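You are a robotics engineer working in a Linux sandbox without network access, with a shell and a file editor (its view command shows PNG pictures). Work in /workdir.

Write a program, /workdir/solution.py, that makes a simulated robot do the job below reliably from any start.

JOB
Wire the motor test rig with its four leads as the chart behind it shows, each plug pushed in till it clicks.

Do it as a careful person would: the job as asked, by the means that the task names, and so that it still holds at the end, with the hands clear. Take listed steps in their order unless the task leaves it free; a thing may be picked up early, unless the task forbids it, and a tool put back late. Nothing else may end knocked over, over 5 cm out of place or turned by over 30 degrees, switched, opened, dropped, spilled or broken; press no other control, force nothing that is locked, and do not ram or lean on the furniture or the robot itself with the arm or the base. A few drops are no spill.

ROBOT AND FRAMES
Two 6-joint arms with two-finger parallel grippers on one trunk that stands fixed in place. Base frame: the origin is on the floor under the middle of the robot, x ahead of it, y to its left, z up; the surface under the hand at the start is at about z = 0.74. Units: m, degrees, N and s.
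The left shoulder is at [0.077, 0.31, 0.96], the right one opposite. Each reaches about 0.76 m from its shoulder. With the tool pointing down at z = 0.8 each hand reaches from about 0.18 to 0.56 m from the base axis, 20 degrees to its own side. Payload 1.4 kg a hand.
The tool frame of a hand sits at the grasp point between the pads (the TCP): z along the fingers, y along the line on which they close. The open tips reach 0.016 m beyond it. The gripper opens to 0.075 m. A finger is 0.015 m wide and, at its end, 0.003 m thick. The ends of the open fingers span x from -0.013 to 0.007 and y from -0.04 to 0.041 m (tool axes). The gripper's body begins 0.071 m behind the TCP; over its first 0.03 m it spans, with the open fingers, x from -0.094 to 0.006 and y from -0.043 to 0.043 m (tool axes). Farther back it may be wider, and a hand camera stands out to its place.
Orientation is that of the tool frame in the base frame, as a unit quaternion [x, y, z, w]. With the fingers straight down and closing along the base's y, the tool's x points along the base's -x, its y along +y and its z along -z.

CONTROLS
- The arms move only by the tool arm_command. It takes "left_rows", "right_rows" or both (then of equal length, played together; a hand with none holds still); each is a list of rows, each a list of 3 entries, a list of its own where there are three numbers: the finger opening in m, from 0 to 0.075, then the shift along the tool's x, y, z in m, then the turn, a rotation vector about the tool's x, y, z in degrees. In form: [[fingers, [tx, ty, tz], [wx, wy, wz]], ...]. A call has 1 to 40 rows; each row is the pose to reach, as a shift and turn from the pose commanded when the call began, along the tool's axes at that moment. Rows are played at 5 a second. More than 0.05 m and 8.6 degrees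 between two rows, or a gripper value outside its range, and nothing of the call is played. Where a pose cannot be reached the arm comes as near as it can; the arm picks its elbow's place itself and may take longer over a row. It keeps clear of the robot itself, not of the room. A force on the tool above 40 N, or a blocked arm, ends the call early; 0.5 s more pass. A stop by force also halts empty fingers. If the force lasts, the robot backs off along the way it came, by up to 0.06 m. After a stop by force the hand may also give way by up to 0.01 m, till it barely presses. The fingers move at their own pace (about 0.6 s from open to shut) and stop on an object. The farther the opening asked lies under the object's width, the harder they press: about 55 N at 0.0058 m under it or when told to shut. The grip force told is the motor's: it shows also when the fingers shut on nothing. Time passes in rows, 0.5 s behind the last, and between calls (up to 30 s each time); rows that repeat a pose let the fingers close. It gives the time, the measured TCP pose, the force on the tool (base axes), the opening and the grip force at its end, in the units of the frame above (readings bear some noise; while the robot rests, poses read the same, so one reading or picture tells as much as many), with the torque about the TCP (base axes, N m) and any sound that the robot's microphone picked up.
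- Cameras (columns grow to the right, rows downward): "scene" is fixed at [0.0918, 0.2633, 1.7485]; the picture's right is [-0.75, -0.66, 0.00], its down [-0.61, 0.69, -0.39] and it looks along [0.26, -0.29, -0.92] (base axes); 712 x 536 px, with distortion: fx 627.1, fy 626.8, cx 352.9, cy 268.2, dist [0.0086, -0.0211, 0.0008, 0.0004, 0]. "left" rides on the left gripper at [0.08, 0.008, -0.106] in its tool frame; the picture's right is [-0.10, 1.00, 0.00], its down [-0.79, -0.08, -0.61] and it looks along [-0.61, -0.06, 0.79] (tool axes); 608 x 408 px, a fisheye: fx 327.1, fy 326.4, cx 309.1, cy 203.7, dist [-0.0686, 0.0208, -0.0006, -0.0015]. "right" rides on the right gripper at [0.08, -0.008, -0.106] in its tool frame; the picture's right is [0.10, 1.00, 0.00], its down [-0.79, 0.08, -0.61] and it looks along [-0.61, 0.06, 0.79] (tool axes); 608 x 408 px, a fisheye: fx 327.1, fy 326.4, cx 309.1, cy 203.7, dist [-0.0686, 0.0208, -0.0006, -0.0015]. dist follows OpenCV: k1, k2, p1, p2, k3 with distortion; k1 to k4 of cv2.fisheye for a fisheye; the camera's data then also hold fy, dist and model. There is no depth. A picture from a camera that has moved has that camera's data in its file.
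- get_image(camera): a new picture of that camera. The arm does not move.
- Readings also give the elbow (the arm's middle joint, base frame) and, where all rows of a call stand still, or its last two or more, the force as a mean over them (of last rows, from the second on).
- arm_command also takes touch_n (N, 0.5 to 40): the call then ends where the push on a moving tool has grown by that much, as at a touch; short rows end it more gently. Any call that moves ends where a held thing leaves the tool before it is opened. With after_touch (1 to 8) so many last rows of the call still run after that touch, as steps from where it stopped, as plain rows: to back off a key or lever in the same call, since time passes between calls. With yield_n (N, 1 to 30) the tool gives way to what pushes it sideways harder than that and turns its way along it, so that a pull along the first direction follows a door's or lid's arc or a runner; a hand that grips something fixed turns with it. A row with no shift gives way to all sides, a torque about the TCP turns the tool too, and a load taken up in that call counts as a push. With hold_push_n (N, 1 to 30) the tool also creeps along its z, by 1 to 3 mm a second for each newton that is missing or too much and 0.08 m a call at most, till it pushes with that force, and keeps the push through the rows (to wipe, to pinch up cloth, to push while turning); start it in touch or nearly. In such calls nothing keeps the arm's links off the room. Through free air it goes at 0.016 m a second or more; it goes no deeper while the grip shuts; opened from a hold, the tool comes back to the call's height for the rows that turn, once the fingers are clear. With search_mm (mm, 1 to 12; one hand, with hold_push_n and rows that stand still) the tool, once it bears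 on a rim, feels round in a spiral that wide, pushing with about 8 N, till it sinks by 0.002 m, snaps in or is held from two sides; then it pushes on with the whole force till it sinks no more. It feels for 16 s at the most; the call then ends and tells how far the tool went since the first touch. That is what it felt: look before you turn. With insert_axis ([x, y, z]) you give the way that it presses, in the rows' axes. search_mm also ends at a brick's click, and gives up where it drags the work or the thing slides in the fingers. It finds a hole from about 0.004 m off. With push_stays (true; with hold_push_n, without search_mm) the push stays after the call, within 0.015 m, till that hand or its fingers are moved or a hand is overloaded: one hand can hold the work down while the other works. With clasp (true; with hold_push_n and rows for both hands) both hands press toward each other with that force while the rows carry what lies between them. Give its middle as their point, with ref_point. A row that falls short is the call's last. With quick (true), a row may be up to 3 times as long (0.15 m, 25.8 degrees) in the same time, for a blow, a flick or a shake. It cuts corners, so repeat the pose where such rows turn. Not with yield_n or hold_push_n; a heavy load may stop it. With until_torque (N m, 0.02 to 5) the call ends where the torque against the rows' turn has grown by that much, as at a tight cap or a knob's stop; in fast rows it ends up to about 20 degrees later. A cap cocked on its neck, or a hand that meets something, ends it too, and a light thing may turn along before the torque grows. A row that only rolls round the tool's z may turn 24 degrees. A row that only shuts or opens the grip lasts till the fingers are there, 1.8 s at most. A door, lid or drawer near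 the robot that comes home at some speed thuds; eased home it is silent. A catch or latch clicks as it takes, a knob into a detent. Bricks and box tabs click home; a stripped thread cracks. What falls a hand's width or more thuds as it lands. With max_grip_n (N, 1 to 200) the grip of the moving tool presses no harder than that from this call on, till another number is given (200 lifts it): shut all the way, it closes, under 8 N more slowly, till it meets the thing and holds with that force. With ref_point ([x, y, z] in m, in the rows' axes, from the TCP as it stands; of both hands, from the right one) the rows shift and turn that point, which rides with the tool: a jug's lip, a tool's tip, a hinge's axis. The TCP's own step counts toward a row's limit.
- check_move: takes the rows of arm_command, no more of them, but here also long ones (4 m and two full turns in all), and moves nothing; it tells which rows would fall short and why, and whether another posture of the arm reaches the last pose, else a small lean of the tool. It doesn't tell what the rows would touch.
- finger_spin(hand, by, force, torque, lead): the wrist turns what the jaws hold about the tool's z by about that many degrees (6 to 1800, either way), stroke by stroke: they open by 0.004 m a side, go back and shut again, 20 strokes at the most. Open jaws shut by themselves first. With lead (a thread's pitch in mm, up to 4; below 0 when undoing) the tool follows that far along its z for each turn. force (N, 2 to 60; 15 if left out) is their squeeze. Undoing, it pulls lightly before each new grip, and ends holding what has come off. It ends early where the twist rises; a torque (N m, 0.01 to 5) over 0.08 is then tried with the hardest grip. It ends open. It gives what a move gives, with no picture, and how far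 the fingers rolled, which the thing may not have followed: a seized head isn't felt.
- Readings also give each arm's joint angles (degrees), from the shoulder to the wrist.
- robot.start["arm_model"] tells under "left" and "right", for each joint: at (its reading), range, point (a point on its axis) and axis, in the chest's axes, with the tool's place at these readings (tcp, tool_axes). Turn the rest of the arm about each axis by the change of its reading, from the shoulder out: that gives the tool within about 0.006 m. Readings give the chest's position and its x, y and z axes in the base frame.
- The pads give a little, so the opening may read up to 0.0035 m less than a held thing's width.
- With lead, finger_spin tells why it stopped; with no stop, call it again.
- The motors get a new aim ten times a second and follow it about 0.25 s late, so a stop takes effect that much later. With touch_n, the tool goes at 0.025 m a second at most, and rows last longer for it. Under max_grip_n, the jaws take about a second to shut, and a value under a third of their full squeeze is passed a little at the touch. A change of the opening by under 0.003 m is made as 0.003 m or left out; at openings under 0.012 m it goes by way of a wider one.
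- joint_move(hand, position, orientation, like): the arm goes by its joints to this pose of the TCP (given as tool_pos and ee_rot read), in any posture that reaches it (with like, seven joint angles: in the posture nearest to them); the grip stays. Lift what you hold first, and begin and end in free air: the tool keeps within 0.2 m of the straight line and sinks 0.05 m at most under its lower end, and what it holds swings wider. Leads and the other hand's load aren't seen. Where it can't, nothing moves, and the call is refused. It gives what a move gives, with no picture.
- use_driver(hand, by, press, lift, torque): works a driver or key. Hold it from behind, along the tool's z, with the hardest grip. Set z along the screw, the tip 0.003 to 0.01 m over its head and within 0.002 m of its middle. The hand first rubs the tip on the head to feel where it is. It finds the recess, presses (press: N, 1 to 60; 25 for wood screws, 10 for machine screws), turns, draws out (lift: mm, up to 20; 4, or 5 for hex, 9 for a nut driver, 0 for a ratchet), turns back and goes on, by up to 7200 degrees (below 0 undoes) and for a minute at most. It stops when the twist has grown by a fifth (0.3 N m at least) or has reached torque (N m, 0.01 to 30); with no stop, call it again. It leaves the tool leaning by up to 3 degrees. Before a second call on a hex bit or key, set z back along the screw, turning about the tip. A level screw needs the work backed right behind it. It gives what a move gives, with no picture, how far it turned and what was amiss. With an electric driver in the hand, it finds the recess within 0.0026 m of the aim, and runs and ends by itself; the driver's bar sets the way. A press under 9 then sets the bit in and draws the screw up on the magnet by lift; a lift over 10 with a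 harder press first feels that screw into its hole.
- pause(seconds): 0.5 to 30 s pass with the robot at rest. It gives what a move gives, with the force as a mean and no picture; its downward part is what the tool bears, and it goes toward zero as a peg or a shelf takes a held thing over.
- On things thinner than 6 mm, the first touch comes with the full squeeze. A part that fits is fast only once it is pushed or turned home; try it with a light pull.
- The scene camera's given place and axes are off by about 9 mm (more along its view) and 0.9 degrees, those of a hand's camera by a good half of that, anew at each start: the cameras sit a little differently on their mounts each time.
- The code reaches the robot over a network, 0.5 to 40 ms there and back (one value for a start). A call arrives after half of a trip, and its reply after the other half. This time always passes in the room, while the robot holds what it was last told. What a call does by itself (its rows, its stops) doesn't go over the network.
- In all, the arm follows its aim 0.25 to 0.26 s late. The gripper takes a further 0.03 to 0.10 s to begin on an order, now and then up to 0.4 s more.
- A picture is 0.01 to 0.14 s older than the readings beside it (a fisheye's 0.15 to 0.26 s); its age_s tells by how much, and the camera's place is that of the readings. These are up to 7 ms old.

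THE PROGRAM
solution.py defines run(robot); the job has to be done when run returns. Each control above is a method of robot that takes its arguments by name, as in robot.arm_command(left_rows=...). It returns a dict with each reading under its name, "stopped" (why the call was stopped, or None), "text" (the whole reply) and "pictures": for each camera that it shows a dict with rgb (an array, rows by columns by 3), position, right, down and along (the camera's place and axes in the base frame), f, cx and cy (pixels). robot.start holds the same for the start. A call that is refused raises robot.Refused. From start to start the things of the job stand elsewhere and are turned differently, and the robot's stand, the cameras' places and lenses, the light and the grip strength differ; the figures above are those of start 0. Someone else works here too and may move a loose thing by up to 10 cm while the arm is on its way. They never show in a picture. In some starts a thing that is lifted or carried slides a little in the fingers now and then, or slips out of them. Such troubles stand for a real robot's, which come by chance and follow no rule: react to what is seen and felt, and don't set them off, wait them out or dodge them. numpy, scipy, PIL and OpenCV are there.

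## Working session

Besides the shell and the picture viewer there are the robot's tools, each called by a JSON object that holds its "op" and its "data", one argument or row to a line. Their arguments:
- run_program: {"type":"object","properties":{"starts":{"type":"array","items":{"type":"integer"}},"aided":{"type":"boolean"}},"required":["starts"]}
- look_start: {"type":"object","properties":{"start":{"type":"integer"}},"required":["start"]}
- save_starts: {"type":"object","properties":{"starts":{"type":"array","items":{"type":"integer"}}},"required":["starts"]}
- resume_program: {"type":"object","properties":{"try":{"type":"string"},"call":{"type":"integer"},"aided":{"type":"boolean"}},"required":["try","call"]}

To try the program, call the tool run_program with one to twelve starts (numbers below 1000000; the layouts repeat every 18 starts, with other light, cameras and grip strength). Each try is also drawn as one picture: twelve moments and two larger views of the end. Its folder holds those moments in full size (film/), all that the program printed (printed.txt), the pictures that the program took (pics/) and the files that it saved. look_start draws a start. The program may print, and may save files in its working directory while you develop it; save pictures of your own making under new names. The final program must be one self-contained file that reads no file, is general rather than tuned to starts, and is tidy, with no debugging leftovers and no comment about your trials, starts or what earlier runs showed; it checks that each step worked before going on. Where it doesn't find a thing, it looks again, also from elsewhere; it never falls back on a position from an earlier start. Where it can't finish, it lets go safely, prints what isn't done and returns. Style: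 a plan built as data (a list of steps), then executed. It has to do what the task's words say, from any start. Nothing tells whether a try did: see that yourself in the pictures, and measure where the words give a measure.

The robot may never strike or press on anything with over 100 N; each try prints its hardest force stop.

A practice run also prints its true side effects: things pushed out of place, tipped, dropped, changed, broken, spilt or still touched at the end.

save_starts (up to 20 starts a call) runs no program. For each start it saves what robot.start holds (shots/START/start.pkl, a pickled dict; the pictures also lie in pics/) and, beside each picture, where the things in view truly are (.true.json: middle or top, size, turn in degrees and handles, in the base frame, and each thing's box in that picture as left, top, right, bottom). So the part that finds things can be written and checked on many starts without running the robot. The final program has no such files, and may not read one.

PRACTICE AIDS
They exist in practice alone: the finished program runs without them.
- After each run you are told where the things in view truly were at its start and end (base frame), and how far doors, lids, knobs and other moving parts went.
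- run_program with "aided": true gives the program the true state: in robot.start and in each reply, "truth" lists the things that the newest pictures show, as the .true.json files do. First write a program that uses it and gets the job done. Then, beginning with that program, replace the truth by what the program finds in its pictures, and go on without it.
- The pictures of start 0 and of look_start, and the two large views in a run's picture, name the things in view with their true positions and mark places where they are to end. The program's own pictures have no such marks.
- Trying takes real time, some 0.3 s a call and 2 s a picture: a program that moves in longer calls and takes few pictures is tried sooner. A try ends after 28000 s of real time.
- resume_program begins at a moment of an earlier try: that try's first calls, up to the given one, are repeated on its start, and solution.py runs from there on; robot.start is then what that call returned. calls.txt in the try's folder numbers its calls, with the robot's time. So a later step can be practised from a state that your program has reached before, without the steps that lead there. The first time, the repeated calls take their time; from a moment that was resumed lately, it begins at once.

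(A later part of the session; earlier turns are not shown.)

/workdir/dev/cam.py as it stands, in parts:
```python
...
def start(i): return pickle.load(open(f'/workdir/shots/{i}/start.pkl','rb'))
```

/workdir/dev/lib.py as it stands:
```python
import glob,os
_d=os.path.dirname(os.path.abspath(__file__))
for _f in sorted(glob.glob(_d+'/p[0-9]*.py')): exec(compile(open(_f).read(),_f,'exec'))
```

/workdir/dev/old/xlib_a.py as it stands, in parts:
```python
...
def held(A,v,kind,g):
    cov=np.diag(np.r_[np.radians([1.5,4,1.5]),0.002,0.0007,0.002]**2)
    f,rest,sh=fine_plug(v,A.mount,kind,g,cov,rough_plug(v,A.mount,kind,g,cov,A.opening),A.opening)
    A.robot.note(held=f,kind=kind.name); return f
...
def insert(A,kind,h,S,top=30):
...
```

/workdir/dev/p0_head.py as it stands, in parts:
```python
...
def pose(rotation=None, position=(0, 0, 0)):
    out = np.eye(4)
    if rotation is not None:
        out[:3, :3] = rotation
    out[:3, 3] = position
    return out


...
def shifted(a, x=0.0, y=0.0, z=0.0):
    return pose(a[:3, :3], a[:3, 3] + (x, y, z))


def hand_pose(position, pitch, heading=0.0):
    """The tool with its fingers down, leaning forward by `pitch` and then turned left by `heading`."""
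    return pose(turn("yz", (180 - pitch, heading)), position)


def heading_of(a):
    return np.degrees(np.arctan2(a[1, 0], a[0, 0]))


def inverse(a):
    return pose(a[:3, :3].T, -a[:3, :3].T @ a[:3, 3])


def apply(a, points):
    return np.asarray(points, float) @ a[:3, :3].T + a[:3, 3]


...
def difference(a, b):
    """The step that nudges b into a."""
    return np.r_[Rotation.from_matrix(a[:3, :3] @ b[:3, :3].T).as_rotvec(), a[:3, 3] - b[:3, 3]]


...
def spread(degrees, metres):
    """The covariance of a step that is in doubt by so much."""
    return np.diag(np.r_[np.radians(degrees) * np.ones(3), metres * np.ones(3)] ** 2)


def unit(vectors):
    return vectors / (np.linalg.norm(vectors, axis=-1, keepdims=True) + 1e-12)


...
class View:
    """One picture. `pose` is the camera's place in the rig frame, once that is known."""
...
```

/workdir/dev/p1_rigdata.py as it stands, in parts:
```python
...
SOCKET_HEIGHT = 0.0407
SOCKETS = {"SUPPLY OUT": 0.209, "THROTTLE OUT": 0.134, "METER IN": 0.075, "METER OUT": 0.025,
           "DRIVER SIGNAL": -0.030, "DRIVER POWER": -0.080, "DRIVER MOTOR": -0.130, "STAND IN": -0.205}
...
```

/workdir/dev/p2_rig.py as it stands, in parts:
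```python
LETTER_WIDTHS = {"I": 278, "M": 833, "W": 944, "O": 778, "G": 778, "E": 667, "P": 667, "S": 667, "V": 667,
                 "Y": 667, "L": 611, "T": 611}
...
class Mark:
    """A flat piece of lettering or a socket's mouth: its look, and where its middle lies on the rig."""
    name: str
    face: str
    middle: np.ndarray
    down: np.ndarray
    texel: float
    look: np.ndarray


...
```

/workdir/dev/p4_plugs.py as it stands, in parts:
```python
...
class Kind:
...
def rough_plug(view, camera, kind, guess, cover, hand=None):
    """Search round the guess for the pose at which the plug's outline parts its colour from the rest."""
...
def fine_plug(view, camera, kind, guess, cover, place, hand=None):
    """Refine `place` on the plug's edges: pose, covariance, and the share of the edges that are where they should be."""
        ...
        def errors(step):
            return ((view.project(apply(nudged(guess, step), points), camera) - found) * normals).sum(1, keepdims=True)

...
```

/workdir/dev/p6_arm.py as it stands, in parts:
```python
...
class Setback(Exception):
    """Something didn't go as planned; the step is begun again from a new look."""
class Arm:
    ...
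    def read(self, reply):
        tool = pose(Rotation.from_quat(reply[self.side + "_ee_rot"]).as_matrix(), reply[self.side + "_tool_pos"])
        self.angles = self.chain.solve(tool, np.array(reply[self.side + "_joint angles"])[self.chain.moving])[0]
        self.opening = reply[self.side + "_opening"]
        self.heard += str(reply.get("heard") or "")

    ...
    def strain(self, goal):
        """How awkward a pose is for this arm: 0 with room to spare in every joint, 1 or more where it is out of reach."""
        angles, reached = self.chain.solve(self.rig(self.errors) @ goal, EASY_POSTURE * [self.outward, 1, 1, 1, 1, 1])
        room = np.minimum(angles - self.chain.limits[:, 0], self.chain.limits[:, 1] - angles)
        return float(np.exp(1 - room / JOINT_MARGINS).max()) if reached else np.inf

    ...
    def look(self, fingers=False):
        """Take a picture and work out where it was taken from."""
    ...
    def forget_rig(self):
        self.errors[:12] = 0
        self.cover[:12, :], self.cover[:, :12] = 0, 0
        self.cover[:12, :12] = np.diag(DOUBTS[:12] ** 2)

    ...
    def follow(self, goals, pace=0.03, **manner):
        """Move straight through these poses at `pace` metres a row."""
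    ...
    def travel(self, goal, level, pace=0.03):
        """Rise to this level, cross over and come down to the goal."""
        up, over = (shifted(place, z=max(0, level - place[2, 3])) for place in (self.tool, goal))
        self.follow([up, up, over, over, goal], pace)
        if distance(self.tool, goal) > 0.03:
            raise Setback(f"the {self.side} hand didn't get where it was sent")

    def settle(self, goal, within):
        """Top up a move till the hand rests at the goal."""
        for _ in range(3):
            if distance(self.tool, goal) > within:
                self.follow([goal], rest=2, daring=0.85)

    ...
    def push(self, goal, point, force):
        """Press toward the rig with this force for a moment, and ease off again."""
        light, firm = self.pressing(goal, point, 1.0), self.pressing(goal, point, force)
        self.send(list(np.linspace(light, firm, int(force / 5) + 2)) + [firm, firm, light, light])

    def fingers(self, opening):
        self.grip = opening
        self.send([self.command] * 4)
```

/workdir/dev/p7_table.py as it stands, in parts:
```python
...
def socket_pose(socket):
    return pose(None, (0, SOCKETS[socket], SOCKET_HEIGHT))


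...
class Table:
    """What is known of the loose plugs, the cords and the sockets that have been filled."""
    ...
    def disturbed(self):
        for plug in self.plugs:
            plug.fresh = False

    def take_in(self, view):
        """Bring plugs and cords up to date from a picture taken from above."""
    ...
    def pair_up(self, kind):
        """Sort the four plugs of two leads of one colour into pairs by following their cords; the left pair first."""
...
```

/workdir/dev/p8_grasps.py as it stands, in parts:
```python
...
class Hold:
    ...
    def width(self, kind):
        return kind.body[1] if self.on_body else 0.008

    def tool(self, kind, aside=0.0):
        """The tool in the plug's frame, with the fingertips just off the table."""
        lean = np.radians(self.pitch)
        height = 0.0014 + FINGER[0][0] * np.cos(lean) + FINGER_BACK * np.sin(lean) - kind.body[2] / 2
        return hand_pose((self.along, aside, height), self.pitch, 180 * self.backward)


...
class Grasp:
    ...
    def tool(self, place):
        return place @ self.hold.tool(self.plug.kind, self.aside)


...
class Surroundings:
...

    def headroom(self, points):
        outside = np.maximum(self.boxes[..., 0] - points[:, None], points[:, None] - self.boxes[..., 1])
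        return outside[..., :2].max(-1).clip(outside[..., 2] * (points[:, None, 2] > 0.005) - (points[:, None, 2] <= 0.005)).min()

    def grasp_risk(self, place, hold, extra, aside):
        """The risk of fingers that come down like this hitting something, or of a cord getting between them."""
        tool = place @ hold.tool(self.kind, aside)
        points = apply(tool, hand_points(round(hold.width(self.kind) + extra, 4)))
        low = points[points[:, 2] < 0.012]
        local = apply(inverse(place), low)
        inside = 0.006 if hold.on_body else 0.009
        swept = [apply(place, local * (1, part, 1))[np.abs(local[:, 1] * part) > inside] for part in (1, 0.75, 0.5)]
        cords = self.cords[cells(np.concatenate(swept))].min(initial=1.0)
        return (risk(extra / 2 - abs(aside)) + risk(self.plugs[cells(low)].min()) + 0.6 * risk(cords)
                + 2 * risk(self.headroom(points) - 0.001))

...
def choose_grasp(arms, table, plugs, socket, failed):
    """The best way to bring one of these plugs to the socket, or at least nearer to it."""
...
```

View /workdir/runs/013_start0/pics/066_right.png

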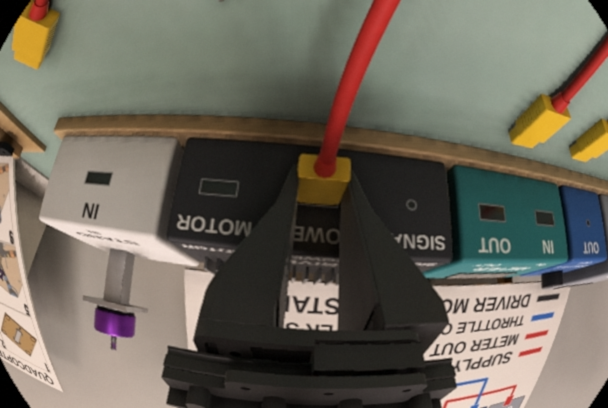

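```bash
cd /workdir/dev && rm -f ba.pkl mounts.pkl plugs005.pkl views005.pkl boot.pkl && mkdir -p old/t && mv t[0-9]*.py t_rig.py tri0.py rect0.py ba.py boot*.py cam.py old/t/ && cp xlib.py old/xlib_old.py
python - <<'E'
import re
s=open('p1_rigdata.py').read()
s=re.sub(r"# The mouths of the flat.*?\n\nLETTER_WIDTHS","LETTER_WIDTHS",s,flags=re.S)
open('p1_rigdata.py','w').write(s)
s=open('p2_rig.py').read()
s=s.replace('''"""A flat piece of lettering or a socket's mouth: its look, and where its middle lies on the rig."""''','''"""A word on the rig or its chart: its look, and where its middle lies."""''')
open('p2_rig.py','w').write(s)
s=open('p8_grasps.py').read()
old=s[s.index("    def headroom"):s.index("    def grasp_risk")]
new='''    def headroom(self, points):
        return np.maximum(self.boxes[..., 0] - points[:, None], points[:, None] - self.boxes[..., 1]).max(-1).min()

'''
s=s.replace(old,new)
open('p8_grasps.py','w').write(s)
E
cat > p9_job.py <<'E'
# ---------------------------------------------------------------- handling a plug

EMPTY_LEVEL, CARRY_LEVEL = 0.115, 0.095
LYING_DOUBT = spread((1, 1, 5), (0.004, 0.004, 0.0005))
PROBE_FORCE, SEATING_FORCES = 12, (24, 27, 30)
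# Where round the socket's seen middle the nose is tried, as y and z.
SEEK = 0.0008 * np.array([(0, 0), (0, 0), (0, -1), (0, 1), (1, 0), (-1, 0), (0, 0), (0, -2), (0, 2), (1, -1), (-1, 1),
                          (1, 1), (-1, -1)])


class Handling:
    """One plug's way from the table into a socket, or to a better place on the table."""

    def __init__(self, grasp):
        self.grasp, self.arm, self.plug, self.kind = grasp, grasp.arm, grasp.plug, grasp.plug.kind
        self.taken = self.held = None

    @property
    def place(self):
        return self.arm.tool @ self.held

    def tool_for(self, place):
        return place @ inverse(self.held)

    def see_lying(self):
        view, guess = self.arm.look(), self.plug.pose
        rough = rough_plug(view, view.pose, self.kind, guess, LYING_DOUBT)
        place, _, share = fine_plug(view, view.pose, self.kind, guess, LYING_DOUBT, rough)
        note("lying", view=view, kind=self.kind, place=place, share=share, moved=(place, guess), tool=(self.arm.tool, self.grasp.tool(place)))
        if share < 0.3:
            raise Setback("the plug isn't where it was seen")
        self.plug.pose = place

    def see_held(self):
        """Find the plug between the fingers. A picture says little about its distance, which is taken as it was."""
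        self.check_grip()
        view, mount = self.arm.look(), self.arm.mount
        ray = unit(self.taken[:3, 3] - mount[:3, 3])
        across, cover = np.eye(3) - np.outer(ray, ray), spread((1, 4, 1), (0.003, 0.0007, 0.003))
        cover[3:, 3:] = across @ cover[3:, 3:] @ across + 0.0003 ** 2 * np.outer(ray, ray)
        rough = rough_plug(view, mount, self.kind, self.taken, cover, self.arm.opening)
        self.held, _, share = fine_plug(view, mount, self.kind, self.taken, cover, rough, self.arm.opening)
        note("held", view=view, kind=self.kind, place=self.place, share=share, moved=(self.place, self.arm.tool @ self.taken), hand=self.arm.opening, held=self.held, mount=mount)
        if share < 0.3:
            raise Setback("the plug doesn't sit well in the fingers")

    def check_grip(self):
        if not -0.0036 < self.arm.opening - self.grasp.hold.width(self.kind) < 0.0015:
            raise Setback("the fingers don't hold the plug as they should")

    def take(self):
        arm, grasp = self.arm, self.grasp
        arm.grip = grasp.opening
        arm.travel(shifted(grasp.tool(self.plug.pose), z=0.035), EMPTY_LEVEL)
        for height, within in ((0.015, 0.002), (0.002, 0.003)):
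            self.see_lying()
            goal = shifted(grasp.tool(self.plug.pose), z=height)
            arm.follow([goal], pace=0.008)
            arm.settle(goal, within)
        self.see_lying()
        arm.settle(grasp.tool(self.plug.pose), 0.0015)
        self.see_lying()
        middle = apply(inverse(arm.tool) @ self.plug.pose, (grasp.hold.along, 0, 0)) * (1, 0, 1)
        along = unit(self.plug.pose[:3, 0] @ arm.tool[:3, :3] * (1, 0, 1))
        across = inverse(grasp.hold.tool(self.kind))[:3, 1]
        self.taken = self.held = pose(np.c_[along, across, np.cross(along, across)], middle - grasp.hold.along * along)
        arm.fingers(0.0)
        note("grip", opening=arm.opening)
        self.check_grip()
        arm.follow([shifted(arm.tool, z=0.03)], pace=0.012)
        self.check_grip()

    def lay_down(self, place):
        self.arm.travel(shifted(self.tool_for(place), z=0.02), CARRY_LEVEL - 0.03, 0.02)
        self.check_grip()
        self.arm.look()
        self.arm.follow([self.tool_for(place)], pace=0.008)
        self.arm.settle(self.tool_for(place), 0.002)
        self.plug.pose = self.place
        self.let_go()

    def let_go(self):
        self.arm.fingers(self.grasp.hold.width(self.kind) + 0.013)
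        self.held = None
        self.arm.follow([shifted(self.arm.tool, x=-0.006, z=0.045)], pace=0.015, rest=1)

    def plug_in(self, socket):
        """Feel for the socket with light dabs of the nose, then push the plug in till it clicks."""
        arm, nose = self.arm, self.kind.nose[0]
        mouth = shifted(socket_pose(socket), x=-nose)
        arm.travel(self.tool_for(shifted(mouth, x=-0.022)), CARRY_LEVEL, 0.02)
        self.see_held()
        arm.dab(self.tool_for(shifted(mouth, x=-0.007)), free=True)
        self.see_held()
        aim = -0.5 * self.miss(mouth)
        note("dry", at=(self.place, mouth))
        for offset in SEEK:
            for _ in range(3):
                arm.dab(self.tool_for(shifted(mouth, 0.002, *(aim + offset))))
                self.check_grip()
                view = arm.look()
                miss = self.miss(mouth) - offset
                note("dab", at=(self.place, mouth), offset=offset, miss=miss, view=view, kind=self.kind, place=self.place, hand=arm.opening)
                aim -= 0.6 * np.clip(miss, -0.002, 0.002)
                if np.abs(miss).max() < 0.0009:
                    break
            touched = self.place[0, 3]
            if self.press(PROBE_FORCE) or (self.place[0, 3] > touched + 0.0015 or self.place[0, 3] > 0.003 - nose) and any(
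                    self.press(force) for force in SEATING_FORCES):
                return
            self.touches_face()
            arm.follow([shifted(arm.tool, x=-0.014)], pace=0.005)
            self.see_held()
        raise Setback(f"the plug didn't go into {socket}")

    def miss(self, mouth):
        return (apply(self.place, (self.kind.nose[0], 0, 0)) - mouth[:3, 3])[1:]

    def press(self, force):
        """Push straight at the rig; tells whether the plug clicked."""
        tip = apply(self.place, (self.kind.nose[0], 0, 0))
        self.arm.heard = ""
        self.arm.push(self.tool_for(pose(None, tip + (0.002 - self.kind.nose[0], 0, 0))), self.held[:3, 3], force)
        self.check_grip()
        view = self.arm.look()
        note("press", force=force, heard=self.arm.heard, place=self.place, view=view, kind=self.kind, hand=self.arm.opening)
        return "snap" in self.arm.heard or "click" in self.arm.heard

    def touches_face(self):
        """The nose rests on the rig's front: that tells how far the plug is from the camera."""
        ray = unit(self.held[:3, 3] - self.arm.mount[:3, 3])
        gap = np.clip(-self.kind.nose[0] - self.place[0, 3], -0.002, 0.004)
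        self.taken = pose(self.taken[:3, :3], self.taken[:3, 3] + ray * gap)


# ---------------------------------------------------------------- the job

LEADS = {"motor lead": BLACK, "supply lead": RED, "signal lead": BLUE, "power lead": RED}
CHART = [("motor lead", "DRIVER MOTOR"), ("motor lead", "STAND IN"), ("supply lead", "METER IN"), ("supply lead", "SUPPLY OUT"),
         ("signal lead", "THROTTLE OUT"), ("signal lead", "DRIVER SIGNAL"), ("power lead", "METER OUT"), ("power lead", "DRIVER POWER")]
LOOKOUTS = [(-0.17, 0.0), (-0.24, 0.05), (-0.12, -0.05), (-0.2, -0.1), (-0.2, 0.1)]
ATTEMPTS = 7


class Job:
    def __init__(self, robot):
        self.left, self.right = self.arms = [Arm(robot, side) for side in ("left", "right")]
        self.table = Table(LEADS)
        self.parked = set()

    def park(self, arm):
        if arm not in self.parked:
            arm.travel(inverse(arm.rig(arm.errors)) @ hand_pose((0.28, 0.45 * arm.outward, 0.99), 0), 0.2, 0.04)
            self.parked.add(arm)

    def call_up(self, arm):
        self.park(self.left if arm is self.right else self.right)
        self.parked.discard(arm)

    @staticmethod
    def lookout(arm, x, y):
        """The nearest pose to this place from which an arm can look down on the table and the rig."""
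        places = (hand_pose((x, y + step * arm.outward, 0.21), 0) for step in np.arange(0, 0.5, 0.02))
        return next((place for place in places if arm.strain(place) < 0.5), None)

    def look_down(self, arm, x, y):
        self.call_up(arm)
        place = self.lookout(arm, x, y)
        if place is None:
            return None
        arm.grip = 0.07
        arm.travel(place, EMPTY_LEVEL, 0.04)
        view = arm.look(fingers=True)
        if len(view.marks) < 8:
            arm.forget_rig()
            return None
        self.table.take_in(view)
        note("survey", view=view, table=self.table)
        return view

    def survey(self):
        """Find the rig with both hands' cameras, and all the plugs before it."""
        for x, aside in LOOKOUTS:
            views = [self.look_down(arm, x, aside + 0.13 * arm.outward) for arm in (self.right, self.left)]
            if all(views) and all(plug.fresh for plug in self.table.plugs):
                names = [lead for lead, kind in LEADS.items() if kind is RED]
                for name, pair in zip(names, self.table.pair_up(RED)):
                    for plug in pair:
                        plug.lead = name
                return
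        raise Setback("not all the plugs were found")

    def find(self, plugs):
        """Those of the plugs that can be seen now, looked for where they were last and then all over the table."""
        middle = np.mean([plug.pose[1, 3] for plug in plugs])
        for x, y in [(x, middle + aside) for x, aside in LOOKOUTS[:2]] + list(product((-0.17, -0.24), (0.17, 0.0, -0.17))):
            if any(plug.fresh for plug in plugs):
                break
            y = np.clip(y, -0.2, 0.2)
            self.look_down(min(self.arms, key=lambda arm: 0.1 * (arm in self.parked) - y * arm.outward), x, y)
        return [plug for plug in plugs if plug.fresh]

    def connect(self, lead, socket):
        failed = []
        for _ in range(ATTEMPTS):
            plugs = self.find([plug for plug in self.table.plugs if plug.lead == lead])
            grasp = choose_grasp(self.arms, self.table, plugs, socket, failed)
            note("grasp", grasp=grasp, socket=socket)
            if grasp is None:
                raise Setback(f"no plug of the {lead} could be found or reached")
            handling = Handling(grasp)
            self.call_up(grasp.arm)
            self.table.disturbed()
            try:
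                handling.take()
                if grasp.target is not None:
                    handling.lay_down(grasp.target)
                    continue
                handling.plug_in(socket)
                handling.let_go()
                self.table.plugs.remove(grasp.plug)
                self.table.seated[socket] = grasp.plug.kind
                return
            except Setback as setback:
                note("setback", why=setback)
                failed.append((grasp.plug, grasp.hold))
                self.give_up(handling)
        raise Setback(f"the {lead} isn't in {socket}")

    def give_up(self, handling):
        """Put back on the table whatever the hand still holds, and lift the hand clear."""
        arm = handling.arm
        if handling.held is not None and arm.opening > 0.004 and arm.tool[2, 3] > 0.03:
            arm.follow([shifted(arm.tool, x=min(0, -0.05 - arm.tool[0, 3]))], pace=0.01)
            handling.lay_down(handling.plug.pose)
        else:
            handling.let_go()

    def withdraw(self):
        for arm in self.arms:
            self.park(arm)


def run(robot):
    job = Job(robot)
    plan = [(job.survey,)] + [(job.connect, lead, socket) for lead, socket in CHART] + [(job.withdraw,)]
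    for action, *details in plan:
        try:
            action(*details)
        except Setback as setback:
            print("Not done:", setback)
E
cat > xlib.py <<'E'
from lib import *
import lib, pickle, time, json, glob, os, sys, traceback
np.set_printoptions(linewidth=200,suppress=True)
def dd(a,b):
    d=difference(a,b); return f'{np.degrees(d[:3]).round(1)} {(d[3:]*1000).round(1)}'
def origin_of(s):
    s%=18; return np.array({1:(0.49,-0.074),2:(0.49,-0.074),3:(0.54,0.076),16:(0.54,0.076),7:(0.54,-0.024)}.get(s,(0.49,-0.024))+(0.74,))
def start_truth(s):
    T={}
    for f in glob.glob(f'/workdir/shots/{s}/pics/*.true.json'):
        d=json.load(open(f)); d=d if isinstance(d,list) else d.get('things',d)
        for t in d: T[t['name'],tuple(t['centre'])]=t
    return list(T.values())
def sheet(T,n,name='/workdir/view/a.png'):
    T=list(T)
    while len(T)%n: T.append(T[0]*0)
    cv2.imwrite(name,np.vstack([np.hstack(T[k:k+n]) for k in range(0,len(T),n)]))
KIND={k.name:k for k in KINDS}
class Logged:
    """Counts calls, keeps the newest reply and picture name."""
    def __init__(s,robot): s.robot=robot; s.start=robot.start; s.Refused=robot.Refused; s.last=robot.start; s.n=0; s.truth=None; s.pic=None; s.calls=[]
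    def __getattr__(s,name):
        if name.startswith('__'): raise AttributeError(name)
        def call(**kw):
            r=getattr(s.robot,name)(**kw); s.n+=1
            if 'time' in r: s.last=r
            if r.get('truth'): s.truth=r['truth']
            if name=='get_image': s.pic=(s.n,kw['camera'])
            if r.get('stopped') or r.get('heard'): out(f"   !{s.n} {r.get('stopped') or ''} {r.get('heard') or ''}")
            s.calls.append((name,kw,{k:v for k,v in r.items() if k not in('pictures','text')}))
            return r
        return call
LOG=[]; LINES=[]; CTX={}
def out(line): LINES.append(line)
def true_near(kind,place):
    R=CTX['robot']; T=[t for t in R.truth or [] if 'plug' in t['name'] and t['name'].startswith(kind.name)]
    if not T: return ''
    c=apply(place,[(kind.nose[0]-0.036)/2,0,0])+CTX['origin']
    t=min(T,key=lambda t:np.linalg.norm(c-t['centre']))
    return f" T{((c-t['centre'])*1000).round(1)} {(heading_of(place)-t['yaw']-90+180)%360-180:.0f} {t.get('tilt')}"
def note(tag,**kw):
    R=CTX['robot']; e=dict(tag=tag,n=R.n,pic=R.pic,time=R.last['time']); s=f"{R.n} {tag}"
    for k,v in kw.items():
        if k=='view': e['camera']=v.pose; e['marks']=len(v.marks); s+=f' m{len(v.marks)}'
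        elif k=='kind': e[k]=v.name
        elif k=='table':
            e['plugs']=[(p.kind.name,p.lead,p.pose,p.fresh) for p in v.plugs]; e['cords']={k.name:np.packbits(c) for k,c in v.cords.items()}; e['seated']={a:b.name for a,b in v.seated.items()}
            s+=' '+' '.join(f"{p.lead[:3]}({p.pose[0,3]*1000:.0f},{p.pose[1,3]*1000:.0f},{heading_of(p.pose):.0f})" for p in v.plugs if p.fresh)
        elif k=='grasp':
            if v: s+=f" {v.plug.lead} {v.arm.side} at({v.plug.pose[0,3]*1000:.0f},{v.plug.pose[1,3]*1000:.0f},{heading_of(v.plug.pose):.0f}) {v.hold} op{v.opening:.3f} as{v.aside} cost{v.cost:.2f}"+('' if v.target is None else f" to({v.target[0,3]*1000:.0f},{v.target[1,3]*1000:.0f},{heading_of(v.target):.0f})")
        elif isinstance(v,tuple) and len(v)==2 and np.shape(v[0])==(4,4): e[k]=v; s+=f' {k}{dd(*v)}'
        elif np.shape(v)==(4,4):
            e[k]=v
            if k=='place' and tag in('press','seat'): s+=' '+dd(v,pose(None,(0,min(SOCKETS.values(),key=lambda y:abs(y-v[1,3])),SOCKET_HEIGHT)))
        elif k=='hand': e[k]=v
        elif isinstance(v,np.ndarray): e[k]=v; s+=f' {k}{(v*1000).round(1)}'
        elif isinstance(v,float): e[k]=v; s+=f' {k}={v:.3g}'
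        else: e[k]=str(v); s+=f' {k}={v}'
    if 'place' in kw and 'kind' in kw: s+=true_near(kw['kind'],kw['place'])
    LOG.append(e); out(s)
lib.note=note
def harness(robot,work=None):
    R=Logged(robot); s=int(os.getcwd().split('start')[-1]); CTX.update(robot=R,origin=origin_of(s)); LOG.clear(); LINES.clear(); t0=time.process_time()
    try: (work or lib.run)(R)
    except Exception: out(traceback.format_exc()); print(traceback.format_exc()[-600:])
    finally:
        open('notes.txt','w').write('\n'.join(LINES)+'\n'); pickle.dump(dict(log=LOG,calls=R.calls),open('log.pkl','wb'))
        print(f"calls {R.n} t {R.last['time']:.0f} cpu {time.process_time()-t0:.0f} setbacks {sum(e['tag']=='setback' for e in LOG)} dabs {sum(e['tag']=='dab' for e in LOG)} snaps {sum('snap' in e.get('heard','') for e in LOG)}")
def load_view(run,pic):
    f=glob.glob(f'{run}/pics/{pic[0]:03d}_{pic[1]}.png')[0]; d=json.load(open(f[:-3]+'json')); d['rgb']=cv2.imread(f)[...,::-1]
    return View(d)
def rundir(n): return glob.glob(f'/workdir/runs/{int(n):03d}_*')[0]
E
cat ../runs/013_start0/pics/061_right.json; echo; cat > ../solution.py <<'E'
import sys; sys.path.insert(0,'/workdir/dev')
import xlib
def run(robot): xlib.harness(robot)
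E
cat > t1.py <<'E'
from xlib import *
V=pickle.load(open('startviews.pkl','rb'))
class R: pass
for s in eval(sys.argv[1]):
    r=R(); r.start=pickle.load(open(f'../shots/{s}/start.pkl','rb'))
    job=Job(r)
    for a in job.arms: a.errors[9:12]=origin_of(s)-BENCH
    print(s,[ (a.side,[None if (p:=job.lookout(a,x,y)) is None else round(p[1,3],2) for x in(-0.12,-0.17,-0.24) for y in (-0.2,0.2)]) for a in job.arms], r.start['left_tool_pos'], r.start['right_tool_pos'])
    for side in('left','right'):
        v=View(r.start['pictures'][side]); v.pose,v.free,ok=V[s,side]
        job.table.take_in(v)
    P=[p for p in job.table.plugs if p.pose is not None]
    for lead,socket in CHART:
        t0=time.time(); v=choose_grasp(job.arms,job.table,[p for p in P if p.lead==lead],socket,[])
        print('  ',socket,round(time.time()-t0,1),v and f" {v.plug.lead} {v.arm.side} at({v.plug.pose[0,3]*1000:.0f},{v.plug.pose[1,3]*1000:.0f},{heading_of(v.plug.pose):.0f}) {v.hold.pitch} op{v.opening:.3f} as{v.aside} cost{v.cost:.2f}"+('' if v.target is None else f" to({v.target[0,3]*1000:.0f},{v.target[1,3]*1000:.0f},{heading_of(v.target):.0f})"))
E
python t1.py "[0,3]"
```

```text
{"position": [0.3326, -0.1115, 0.8359], "right": [-0.0985, 0.9943, -0.0405], "down": [0.2923, 0.0678, 0.9539], "along": [0.9513, 0.0822, -0.2974], "f": 327.1, "cx": 309.1, "cy": 203.7, "fy": 326.4, "dist": [-0.0686, 0.0208, -0.0006, -0.0015], "model": "fisheye", "age_s": 0.195}
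0 [('left', [np.float64(0.06), np.float64(0.2), np.float64(0.02), np.float64(0.2), np.float64(-0.04), np.float64(0.2)]), ('right', [np.float64(-0.2), np.float64(-0.02), np.float64(-0.2), np.float64(0.04), np.float64(-0.2), np.float64(0.08)])] [0.2741, 0.4457, 0.9813] [0.2952, -0.1515, 1.0252]
   DRIVER MOTOR 0.0 None
   STAND IN 0.0 None
   METER IN 0.1  supply lead right at(-41,93,4) 38 op0.041 as0 cost0.06
   SUPPLY OUT 0.1  supply lead left at(-41,93,4) 38 op0.041 as0 cost0.22
   THROTTLE OUT 0.1  signal lead left at(-109,-69,9) 38 op0.032 as0 cost0.16
   DRIVER SIGNAL 0.1  signal lead left at(-109,-69,9) 38 op0.032 as0 cost0.09
   METER OUT 0.0  power lead right at(-85,-198,-8) 32 op0.041 as0 cost0.48
   DRIVER POWER 0.0  power lead right at(-85,-198,-8) 32 op0.041 as0 cost0.48
3 [('left', [np.float64(0.06), np.float64(0.2), np.float64(-0.04), np.float64(0.2), np.float64(-0.1), np.float64(0.2)]), ('right', [np.float64(-0.2), np.float64(-0.2), np.float64(-0.2), np.float64(-0.12), np.float64(-0.2), np.float64(-0.04)])] [0.2325, 0.4949, 0.9821] [0.264, -0.056, 0.9861]
   DRIVER MOTOR 0.0 None
   STAND IN 0.0 None
   METER IN 0.1  supply lead left at(-56,-157,-14) 38 op0.041 as0 cost0.14
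   SUPPLY OUT 0.1  supply lead left at(-56,-157,-14) 38 op0.041 as0 cost0.20
   THROTTLE OUT 0.0  signal lead left at(-70,-81,-8) 38 op0.032 as0 cost0.16
   DRIVER SIGNAL 0.0  signal lead left at(-70,-81,-8) 38 op0.032 as0 cost0.07
   METER OUT 0.0 None
   DRIVER POWER 0.0 None
```

{"op": "run_program", "data": {
  "starts": [0],
  "aided": true
}}

```text
start 0: the program ran to its end; ended at 664 s after 370 calls; force stops 0; side effects: none; picture: runs/016_start0/film.png
truly, at the start (base frame, m): red lead middle [0.333, 0.035, 0.743]; red lead plug middle [0.436, 0.068, 0.745], turned -87.0 degrees; red lead plug middle [0.438, 0.01, 0.745], turned -87.0 degrees; red lead middle [0.285, -0.237, 0.743]; red lead plug middle [0.392, -0.221, 0.745], turned -97.0 degrees; red lead plug middle [0.385, -0.279, 0.745], turned -97.0 degrees; blue lead middle [0.269, -0.138, 0.743]; blue lead plug middle [0.37, -0.094, 0.746], turned -82.0 degrees; blue lead plug middle [0.379, -0.152, 0.746], turned -82.0 degrees; black lead middle [0.272, 0.209, 0.743]; black lead plug middle [0.38, 0.202, 0.745], turned -110.0 degrees; black lead plug middle [0.361, 0.147, 0.745], turned -109.0 degrees; arm board middle [0.397, -0.425, 0.748], turned -90.0 degrees; orange motor arm middle [0.3, -0.423, 0.771], turned -88.0 degrees; blue motor arm middle [0.365, -0.423, 0.771], turned -89.0 degrees; orange motor arm middle [0.429, -0.423, 0.771], turned -91.0 degrees
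truly, at the end (base frame, m): red lead middle [0.39, 0.118, 0.77]; red lead plug middle [0.477, 0.051, 0.782], turned -91.0 degrees; red lead plug middle [0.477, 0.185, 0.782], turned -89.0 degrees; red lead middle [0.375, -0.052, 0.773]; red lead plug middle [0.477, 0.001, 0.782], turned -90.0 degrees; red lead plug middle [0.477, -0.104, 0.783], turned -90.0 degrees; blue lead middle [0.37, 0.036, 0.756]; blue lead plug middle [0.479, 0.11, 0.782], turned -90.0 degrees; blue lead plug middle [0.447, -0.085, 0.747], turned -130.0 degrees; black lead middle [0.371, -0.102, 0.756]; black lead plug middle [0.462, -0.062, 0.746], turned -122.0 degrees; black lead plug middle [0.477, -0.154, 0.782], turned -91.0 degrees; orange motor arm middle [0.3, -0.423, 0.771], turned -88.0 degrees; blue motor arm middle [0.365, -0.423, 0.771], turned -89.0 degrees; orange motor arm middle [0.429, -0.423, 0.771], turned -91.0 degrees; arm board middle [0.397, -0.425, 0.748], turned -90.0 degrees
Not done: the motor lead isn't in STAND IN
Not done: no plug of the signal lead could be found or reached
calls 370 t 664 cpu 52 setbacks 5 dabs 15 snaps 6
```

```bash
cd /workdir && cut -c1-210 runs/016_start0/notes.txt | head -120
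```

```text
6 survey m9 mot(-98,223,-15) mot(-117,167,-18) sup(-41,92,1) sig(-109,-68,9)
15 survey m11 mot(-98,223,-15) mot(-117,167,-18) sup(-41,92,1) sup(-39,34,3) sig(-109,-69,9) sig(-100,-126,8) pow(-92,-256,-9) pow(-85,-198,-7)
18 survey m15 mot(-98,223,-16) mot(-117,167,-21) sup(-41,93,3) sup(-39,35,1) sig(-109,-68,9) sig(-101,-125,9) pow(-92,-256,-9) pow(-85,-198,-7)
18 grasp motor lead right at(-117,167,-21) Hold(pitch=38, along=-0.0238, price=0.0, backward=False) op0.041 as0 cost0.40 socket=DRIVER MOTOR
21 lying m3 share=0.706 moved[ 0.3 -0.1  1.2] [ 2.5  0.1 -1.1] tool[-3.1  1.5 -1.6] [ -3.9 -10.2  17. ] T[ 2.1  0.1 -1. ] -0 90
26 lying m4 share=0.798 moved[-0.4  0.1 -0.5] [ 0.8 -0.6 -0. ] tool[ 0.2 -0.   0.4] [-0.9 -1.  17. ] T[ 2.9 -0.4 -1. ] 0 90
29 lying m3 share=0.773 moved[-0.2  0.2  0.3] [-1.   0.5  0.6] tool[ 0.7 -0.4 -0.3] [1.8 2.1 4.6] T[ 1.8  0.1 -0.4] 1 90
31 lying m3 share=0.794 moved[-0.3 -0.1 -0. ] [-1.8 -0.   0.3] tool[ 0.2  0.2 -0. ] [ 1.5 -0.2  0.2] T[ 0.1  0.1 -0.1] 1 90
32 grip opening=0.0198
35 held m10 share=0.921 moved[-0.3 -1.2 -0.8] [ 0.  -0.2  0.4] T[ 1.2  0.2 -1.4] -1 90
37 held m10 share=0.841 moved[-0.4 -1.  -0.9] [ 0.  -0.2  0.4] T[ 1.1 -0.4 -1.3] -1 88
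37 dry at[-0.3  0.3 -0.3] [-5.9  0.5  1.9]
39 dab at[-0.  -0.1 -0.1] [2.1 0.3 0.7] offset[0. 0.] miss[0.3 0.7] m10 T[ 1.1  0.3 -1.6] -1 88
41 press force=12 heard= [ 0.  -0.1  0.3] [-5.4 -0.5  0.7] m11 T[ 0.6  0.4 -1.6] -1 89
   !42  snap
43 press force=24 heard=snap [ 0.3 -0.3  0.2] [ 0.7 -0.3  0.5] m11 T[ 0.7 -0.4 -0.8] -1 89
48 survey m10 sup(-39,35,0)
52 survey m11 sup(-41,92,6) sup(-38,34,-1)
54 survey m11 mot(-114,109,73) sup(-41,92,6) sup(-39,35,5) sig(-109,-69,9) pow(-86,-199,-10)
54 grasp motor lead right at(-114,109,73) Hold(pitch=38, along=-0.0238, price=0.0, backward=False) op0.041 as0 cost0.90 socket=STAND IN
57 lying m7 share=0.405 moved[ 0.2 -0.7 -1. ] [-0.6  8.2  0.5] tool[-0.9  0.3  1. ] [  1.9 -15.   32.3] T[ 1.2  9.2 -5.4] -1 89
59 lying m6 share=0.42 moved[-0.  -0.8 -0.1] [0.5 0.8 0.7] tool[-0.2  0.7  0.4] [-0.1 -2.3 13.8] T[ 1.6 10.  -4.7] -1 89
64 lying m4 share=0.167 moved[-0.9 -0.4 -3.8] [ 2.1 -0.2  0.4] tool[0.8 0.3 3.6] [ 0.  -0.8  0.4] T[ 3.  10.2 -4.1] -5 89
64 setback why=the plug isn't where it was seen
73 survey m11 sup(-41,92,6) sup(-38,35,0)
75 survey m11 mot(-114,110,73) sup(-41,92,6) sup(-39,35,5) sig(-109,-69,9) pow(-85,-200,-11)
75 grasp motor lead right at(-114,110,73) Hold(pitch=32, along=-0.0228, price=0.08, backward=False) op0.041 as0 cost0.91 socket=STAND IN
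78 lying m7 share=0.395 moved[ 0.3 -0.3  0.5] [-2.2  5.3 -0.1] tool[ 0.4  0.1 -0.9] [ 2.2 -2.8 40.9] T[ 0.4  6.7 -6. ] 1 89
81 lying m5 share=0.402 moved[ 0.4 -0.5 -0.6] [0.7 2.5 0.3] tool[-0.3  0.5  0.4] [ 0.1 -3.5 15.6] T[ 0.9  9.2 -5.8] 0 89
83 lying m4 share=0.303 moved[ 0.3 -0.6 -1.7] [0.8 2.3 0.3] tool[-0.3  0.5  2.1] [ 0.7 -2.7  0.7] T[ 1.3 11.7 -5.6] -2 89
86 lying m5 share=0.168 moved[-0.1 -0.5 -6.1] [ 3.6 -1.5  0.4] tool[0.4 0.3 6.4] [-2.3  2.3  0.5] T[ 3.7 10.7 -5.2] -8 89
86 setback why=the plug isn't where it was seen
91 survey m8 sup(-41,92,8) sup(-39,35,2) sig(-109,-68,9)
95 survey m10 sup(-41,91,5) sup(-39,34,-0) sig(-109,-68,9)
97 survey m11 mot(-114,109,73) sup(-42,93,11) sup(-39,35,5) sig(-109,-69,9) pow(-86,-200,-10)
97 grasp motor lead left at(-114,109,73) Hold(pitch=0, along=-0.043, price=0.15, backward=False) op0.016 as0 cost0.97 to(-121,115,0) socket=STAND IN
99 lying m9 share=0.519 moved[ 0.5 -0.6  0.7] [-1.6  2.   0.2] tool[-0.5  0.1 -1. ] [ 1.1 -0.8 39.8] T[ 0.5  3.  -5.8] 1 89
101 lying m6 share=0.491 moved[ 0.4 -0.4 -0.1] [0.1 0.9 0.1] tool[-0.3  0.1  0.1] [ 1.1  0.6 16.1] T[ 0.6  3.9 -5.8] 1 89
106 lying m6 share=0.355 moved[-0.2 -0.3 -0.5] [-1.2  0.3 -0. ] tool[-0.   0.4  0.5] [3.  0.3 5.3] T[-0.7  2.2 -3.7] -1 87
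110 lying m5 share=0.36 moved[-0.2 -0.3  3.3] [1.3 7.2 0.1] tool[-0.2 -0.1 -3. ] [-0.8 -5.9  4.8] T[ 1.3  9.2 -3.6] 3 87
111 grip opening=0.0061
123 survey m11 mot(-105,40,25) sup(-40,89,1) sup(-38,36,7)
123 grasp motor lead right at(-105,40,25) Hold(pitch=44, along=-0.0245, price=0.05, backward=False) op0.041 as0 cost0.50 socket=STAND IN
126 lying m12 share=0.421 moved[-0.6 -0.9 -1.7] [1.  2.4 0.2] tool[1.1 1.1 1.7] [-0.7  0.7 37. ] T[ 2.6  1.8 -3.8] -2 86
129 lying m8 share=0.275 moved[-0.3 -0.2  1.6] [1.2 1.1 0.1] tool[ 0.4  0.1 -1.6] [-1.2  0.1 13.3] T[ 4.   2.5 -3.6] -0 86
129 setback why=the plug isn't where it was seen
133 survey m10 mot(-106,41,25) sup(-40,90,7) sup(-38,35,7) sig(-109,-69,11) sig(-101,-126,9) pow(-85,-199,-9)
133 grasp motor lead left at(-106,41,25) Hold(pitch=0, along=-0.043, price=0.15, backward=False) op0.028 as0 cost0.92 to(-91,-20,0) socket=STAND IN
136 lying m6 share=0.534 moved[-1.   0.1 -1. ] [0.3 0.8 0.2] tool[1.  0.5 0.8] [-4.   0.7 39.8] T[ 1.1  0.9 -3.5] -1 86
140 lying m3 share=0.496 moved[-0.5 -0.2 -0.5] [-0.5 -0.5  0. ] tool[0.9 0.4 0.6] [ 1.   3.1 13.1] T[ 0.5  0.4 -3.5] -2 86
142 lying m3 share=0.318 moved[-0.2 -0.3 -1.2] [ 0.4 -0.1 -0.1] tool[ 0.1 -0.4  1.4] [ 4.3 -0.8  3.1] T[ 0.8  0.6 -3.6] -3 86
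144 lying m0 share=0.388 moved[-0.4 -0.2  2.6] [ 0.6  0.4 -0.1] tool[ 0.3  0.3 -2.6] [-1.   2.4 -0.1] T[ 1.7  0.5 -3.6] -0 86
145 grip opening=0.0049
154 survey m11 mot(-79,-13,2) sup(-26,-26,-5) sig(-109,-68,10) sig(-100,-126,9) pow(-85,-199,-11)
154 grasp motor lead left at(-79,-13,2) Hold(pitch=25, along=-0.02, price=0.0, backward=False) op0.041 as0 cost0.51 to(-46,-80,0) socket=STAND IN
156 lying m3 share=0.512 moved[ 0.3 -0.3  0.8] [4.  1.1 0.4] tool[ 0.4  1.8 -0.7] [-13.2   6.2  27.4] T[ 6.7  1.2 -4.4] -1 89
159 lying m3 share=0.36 moved[-0.2 -0.1 -0.5] [-4.9  0.1 -0. ] tool[0.4 0.5 0.2] [ 2.5 -0.2 13.6] T[ 1.8  1.4 -4.5] -1 89
162 lying m3 share=0.358 moved[ 0.1 -0.3  3.4] [-0.4  0.7  0. ] tool[-0.3 -0.  -3.1] [ 2.3 -0.   3. ] T[ 1.4  1.3 -4.5] 2 89
166 lying m3 share=0.153 moved[-0.1  0.1 -1.9] [-0.6 -1.   0.2] tool[ 0.2 -0.6  2.7] [ 1.3  1.1 -0.5] T[ 0.7  0.8 -4.3] 0 89
166 setback why=the plug isn't where it was seen
170 survey m11 mot(-81,-9,5) sup(-26,-26,-5) sig(-110,-68,11) sig(-101,-125,9) pow(-86,-199,-12)
170 grasp motor lead right at(-81,-9,5) Hold(pitch=38, along=-0.0238, price=0.0, backward=False) op0.041 as0 cost0.38 socket=STAND IN
173 lying m9 share=0.355 moved[-0.6 -0.4 -0.2] [2.4 0.6 0.2] tool[1.5 0.8 1. ] [-5.1  5.2 37.1] T[ 4.2  0.2 -3.6] -2 88
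178 lying m4 share=0.231 moved[-0.4 -1.   2.1] [-2.4  0.5 -0. ] tool[ 0.6  1.2 -1.9] [ 1.3 -0.1 14. ] T[ 1.9  0.2 -3.8] -0 88
178 setback why=the plug isn't where it was seen
182 survey m8 mot(-82,-9,6) sup(-40,90,20) sup(-26,-26,-5) sig(-109,-68,11) sig(-101,-126,9) pow(-85,-198,-8)
182 grasp supply lead right at(-40,90,20) Hold(pitch=38, along=-0.0238, price=0.0, backward=False) op0.041 as0 cost0.06 socket=METER IN
184 lying m11 share=0.864 moved[-0.2 -0.5 -0.6] [-0.3 -0.3 -0.5] tool[ 0.5  0.7 -0.1] [ 0.3  0.8 42.5] T[-0.6 -0.2 -0.2] -1 90
186 lying m9 share=0.797 moved[ 0.  -0.7  0.1] [ 1.   1.  -0.4] tool[0.7 0.8 0.1] [-1.  -1.3 17. ] T[ 0.5  0.8 -0.7] -1 90
189 lying m7 share=0.633 moved[ 0.1  0.5 -0.2] [-0.4 -0.1 -0. ] tool[-0.5 -0.2  0.1] [ 0.3 -3.1  0.4] T[ 0.   0.8 -0.6] -1 90
193 lying m7 share=0.612 moved[0.  0.2 0.5] [-0.9 -0.   0.2] tool[-0.3 -0.4 -0.3] [ 0.8 -1.7  0.1] T[-0.8  0.6 -0.3] -1 90
194 grip opening=0.0198
197 held m10 share=0.763 moved[-1.6 -1.8 -0.6] [ 0.3 -0.1  1.2] T[ 0.5 -0.3 -1.5] 0 90
199 held m11 share=0.737 moved[-1.7 -2.1 -1. ] [ 0.3 -0.2  1.2] T[ 0.4 -0.2 -1.4] -0 89
199 dry at[ 0.1 -0.6 -0.2] [-10.6   1.7   0.1]
201 dab at[0.1 0.1 0.1] [1.1 0.7 0.5] offset[0. 0.] miss[0.7 0.5] m12 T[ 1.1 -0.3 -1.7] -1 89
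203 press force=12 heard= [-0.7  0.6  0.3] [-7.2 -0.1  0.5] m12 T[ 0.8 -0.2 -1.6] -1 88
205 press force=24 heard= [-0.8  0.8  0.4] [-7.2 -0.2  0.6] m12 T[ 0.8 -0.3 -1.5] -1 88
   !206  snap
207 press force=27 heard=snap [ 0.1 -0.3 -0.1] [ 0.9 -0.1  0.3] m11 T[ 0.9 -0.1 -1.1] -0 89
211 survey m11 mot(-78,-2,6) sup(-26,-36,-16) sig(-109,-68,11) sig(-100,-126,9) pow(-92,-256,-10) pow(-85,-199,-11)
211 grasp supply lead left at(-26,-36,-16) Hold(pitch=38, along=-0.0238, price=0.0, backward=False) op0.041 as0 cost0.20 socket=SUPPLY OUT
214 lying m8 share=0.85 moved[-0.5 -0.7 -1.4] [-0.  -0.3 -0.3] tool[-0.   1.7  0.8] [-5.  -1.7 32.1] T[ 0.6 -0.4 -0.2] -0 90
219 lying m6 share=0.832 moved[-0.5  0.  -0. ] [ 1.1  0.  -0.3] tool[ 0.3 -0.2 -0.2] [-1.1 -2.4 16.6] T[ 1.6 -0.4 -0.5] -0 90
221 lying m6 share=0.742 moved[ 0.2  0.1 -0. ] [-0.2 -0.3  0.1] tool[-0.2  0.2 -0.4] [-3.1 -1.6  1.3] T[ 1.5 -0.7 -0.3] -0 90
224 lying m6 share=0.742 moved[ 0.1 -0.2  0.2] [-0.1  0.2 -0.1] tool[-0.3  0.3 -0.4] [-0.7 -1.6  0.2] T[ 1.3 -0.6 -0.5] -0 90
225 grip opening=0.0198
228 held m14 share=0.716 moved[-0.4 -0.2  0.2] [-0.1  0.1 -0.1] T[ 0.7 -0.1 -0.8] 1 89
230 held m14 share=0.726 moved[ 0.1 -3.3  1.1] [0.3 0.5 1.1] T[ 1.   0.4 -0.2] 1 89
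230 dry at[-0.1 -3.4  1.1] [-7.1 -2.4  1.9]
232 dab at[0.3 0.7 0.1] [ 0.7  1.3 -3.2] offset[0. 0.] miss[ 1.3 -3.4] m13 T[ 0.7  0.2 -0.4] 1 85
234 dab at[ 0.2  0.5 -0.1] [ 1.3 -0.5  1. ] offset[0. 0.] miss[-0.5  0.9] m13 T[ 1.3  0.6 -0.2] 1 85
236 dab at[-0.1  0.7  0. ] [ 0.8  0.9 -2.7] offset[0. 0.] miss[ 0.9 -2.8] m13 T[ 0.8 -0.1 -0.8] 1 85
238 press force=12 heard= [ 0.1  1.  -0.1] [-9.3  0.8 -3.7] m13 T[ 0.7 -0.1 -0.7] 1 85
240 held m13 share=0.738 moved[ 0.4 -0.3  0.2] [-0.1  0.1 -0. ] T[-0.3 -0.  -0.8] -0 85
242 dab at[ 0.   0.5 -0.6] [-0.2 -2.9  0.5] offset[0. 0.] miss[-3.   0.4] m14 T[-0.2  0.2 -0.7] 0 88
244 dab at[ 0.2  0.5 -0.3] [0.5 0.5 1. ] offset[0. 0.] miss[0.4 0.9] m14 T[-0.5 -0.5 -1.2] 1 88
246 press force=12 heard= [ 0.2  0.3 -0.4] [-5.8 -0.   0.9] m14 T[ 0.2  0.1 -1.3] 1 89
   !247  snap
248 press force=24 heard=snap [ 0.1 -0.3 -0.5] [-0.1  0.1  0.8] m14 T[-0.1  0.2 -0.6] 1 89
253 survey m9 mot(-76,0,7) sig(-109,-69,10) sig(-101,-126,9) pow(-93,-256,-10) pow(-85,-199,-9)
253 grasp signal lead left at(-109,-69,10) Hold(pitch=38, along=-0.0238, price=0.0, backward=False) op0.032 as0 cost0.16 socket=THROTTLE OUT
256 lying m5 share=0.333 moved[-0.   0.1  0.4] [-0.1  0.2 -0.5] tool[ 0.8  0.3 -0.2] [ 3.6  4.3 33.6] T[-0.3  0.4 -0.6] 1 90
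260 lying m4 share=0.554 moved[-0.1 -0.  -0.5] [ 2.1  1.  -0.5] tool[0.3 0.1 0.4] [-3.1 -0.4 15. ] T[ 1.8  1.5 -1.1] 0 90
262 lying m3 share=0.527 moved[ 0.1 -0.3  0.4] [ 3.9  0.7 -0.4] tool[-0.  -0.  -0.6] [-4.6 -1.   4.6] T[ 5.7  2.2 -1.5] 1 90
266 lying m4 share=0.514 moved[ 0.1 -0.6 -0.6] [-0.4 -0.8 -0.2] tool[-0.2  0.4  0.4] [-0.9 -2.2  1.7] T[ 5.3  1.4 -1.9] 0 90
267 grip opening=0.0106
270 held m12 share=0.459 moved[-0.  -0.   0.3] [-0.1 -0.2 -0.1] T[ 4.9 -0.5 -2.9] -0 89
272 held m11 share=0.395 moved[-0.   1.1  0.4] [-0.3 -0.2 -0.7] T[ 5.5 -0.2 -3.2] 0 90
272 dry at[-0.3  1.   0. ] [-10.5  -1.2  -2.1]
274 dab at[-0.  0. -0.] [ 3.1 -0.2  2.5] offset[0. 0.] miss[-0.2  2.5] m11 T[ 5.1 -0.2 -2.8] -0 91
276 dab at[ 0.4 -0.1 -0. ] [ 2.5 -1.   0.2] offset[0. 0.] miss[-1.   0.2] m11 T[ 5.5 -1.  -3.1] -0 91
278 dab at[0.5 0.2 0. ] [ 0.6  1.5 -0.7] offset[0. 0.] miss[ 1.5 -0.7] m11 T[ 5.6 -0.5 -2.9] 0 90
280 press force=12 heard= [ 0.4 -0.1 -0.1] [-9.   0.9 -0.9] m11 T[ 5.  -0.1 -3.3] -0 91
282 press force=24 heard= [-0.3 -1.   0.1] [ 0.9 -0.2 -0.7] m11 T[ 4.9 -0.3 -3.2] 0 89
   !283 stopped in row 10 (left hand): the arm was blocked; the commanded pose is now the measured one 
284 press force=27 heard= [ 0.6  0.3 -0.2] [ 1.  -0.3 -0.7] m11 T[ 5.  -0.2 -2.9] -0 87
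   !285 stopped in row 10 (left hand): the arm was blocked; the commanded pose is now the measured one snap
286 press force=30 heard=snap [ 0.1 -0.6  0.2] [ 5.1 -0.3 -1.1] m11 T[ 5.1 -0.3 -2.6] 0 89
296 survey m12 mot(-23,-9,-16)
```

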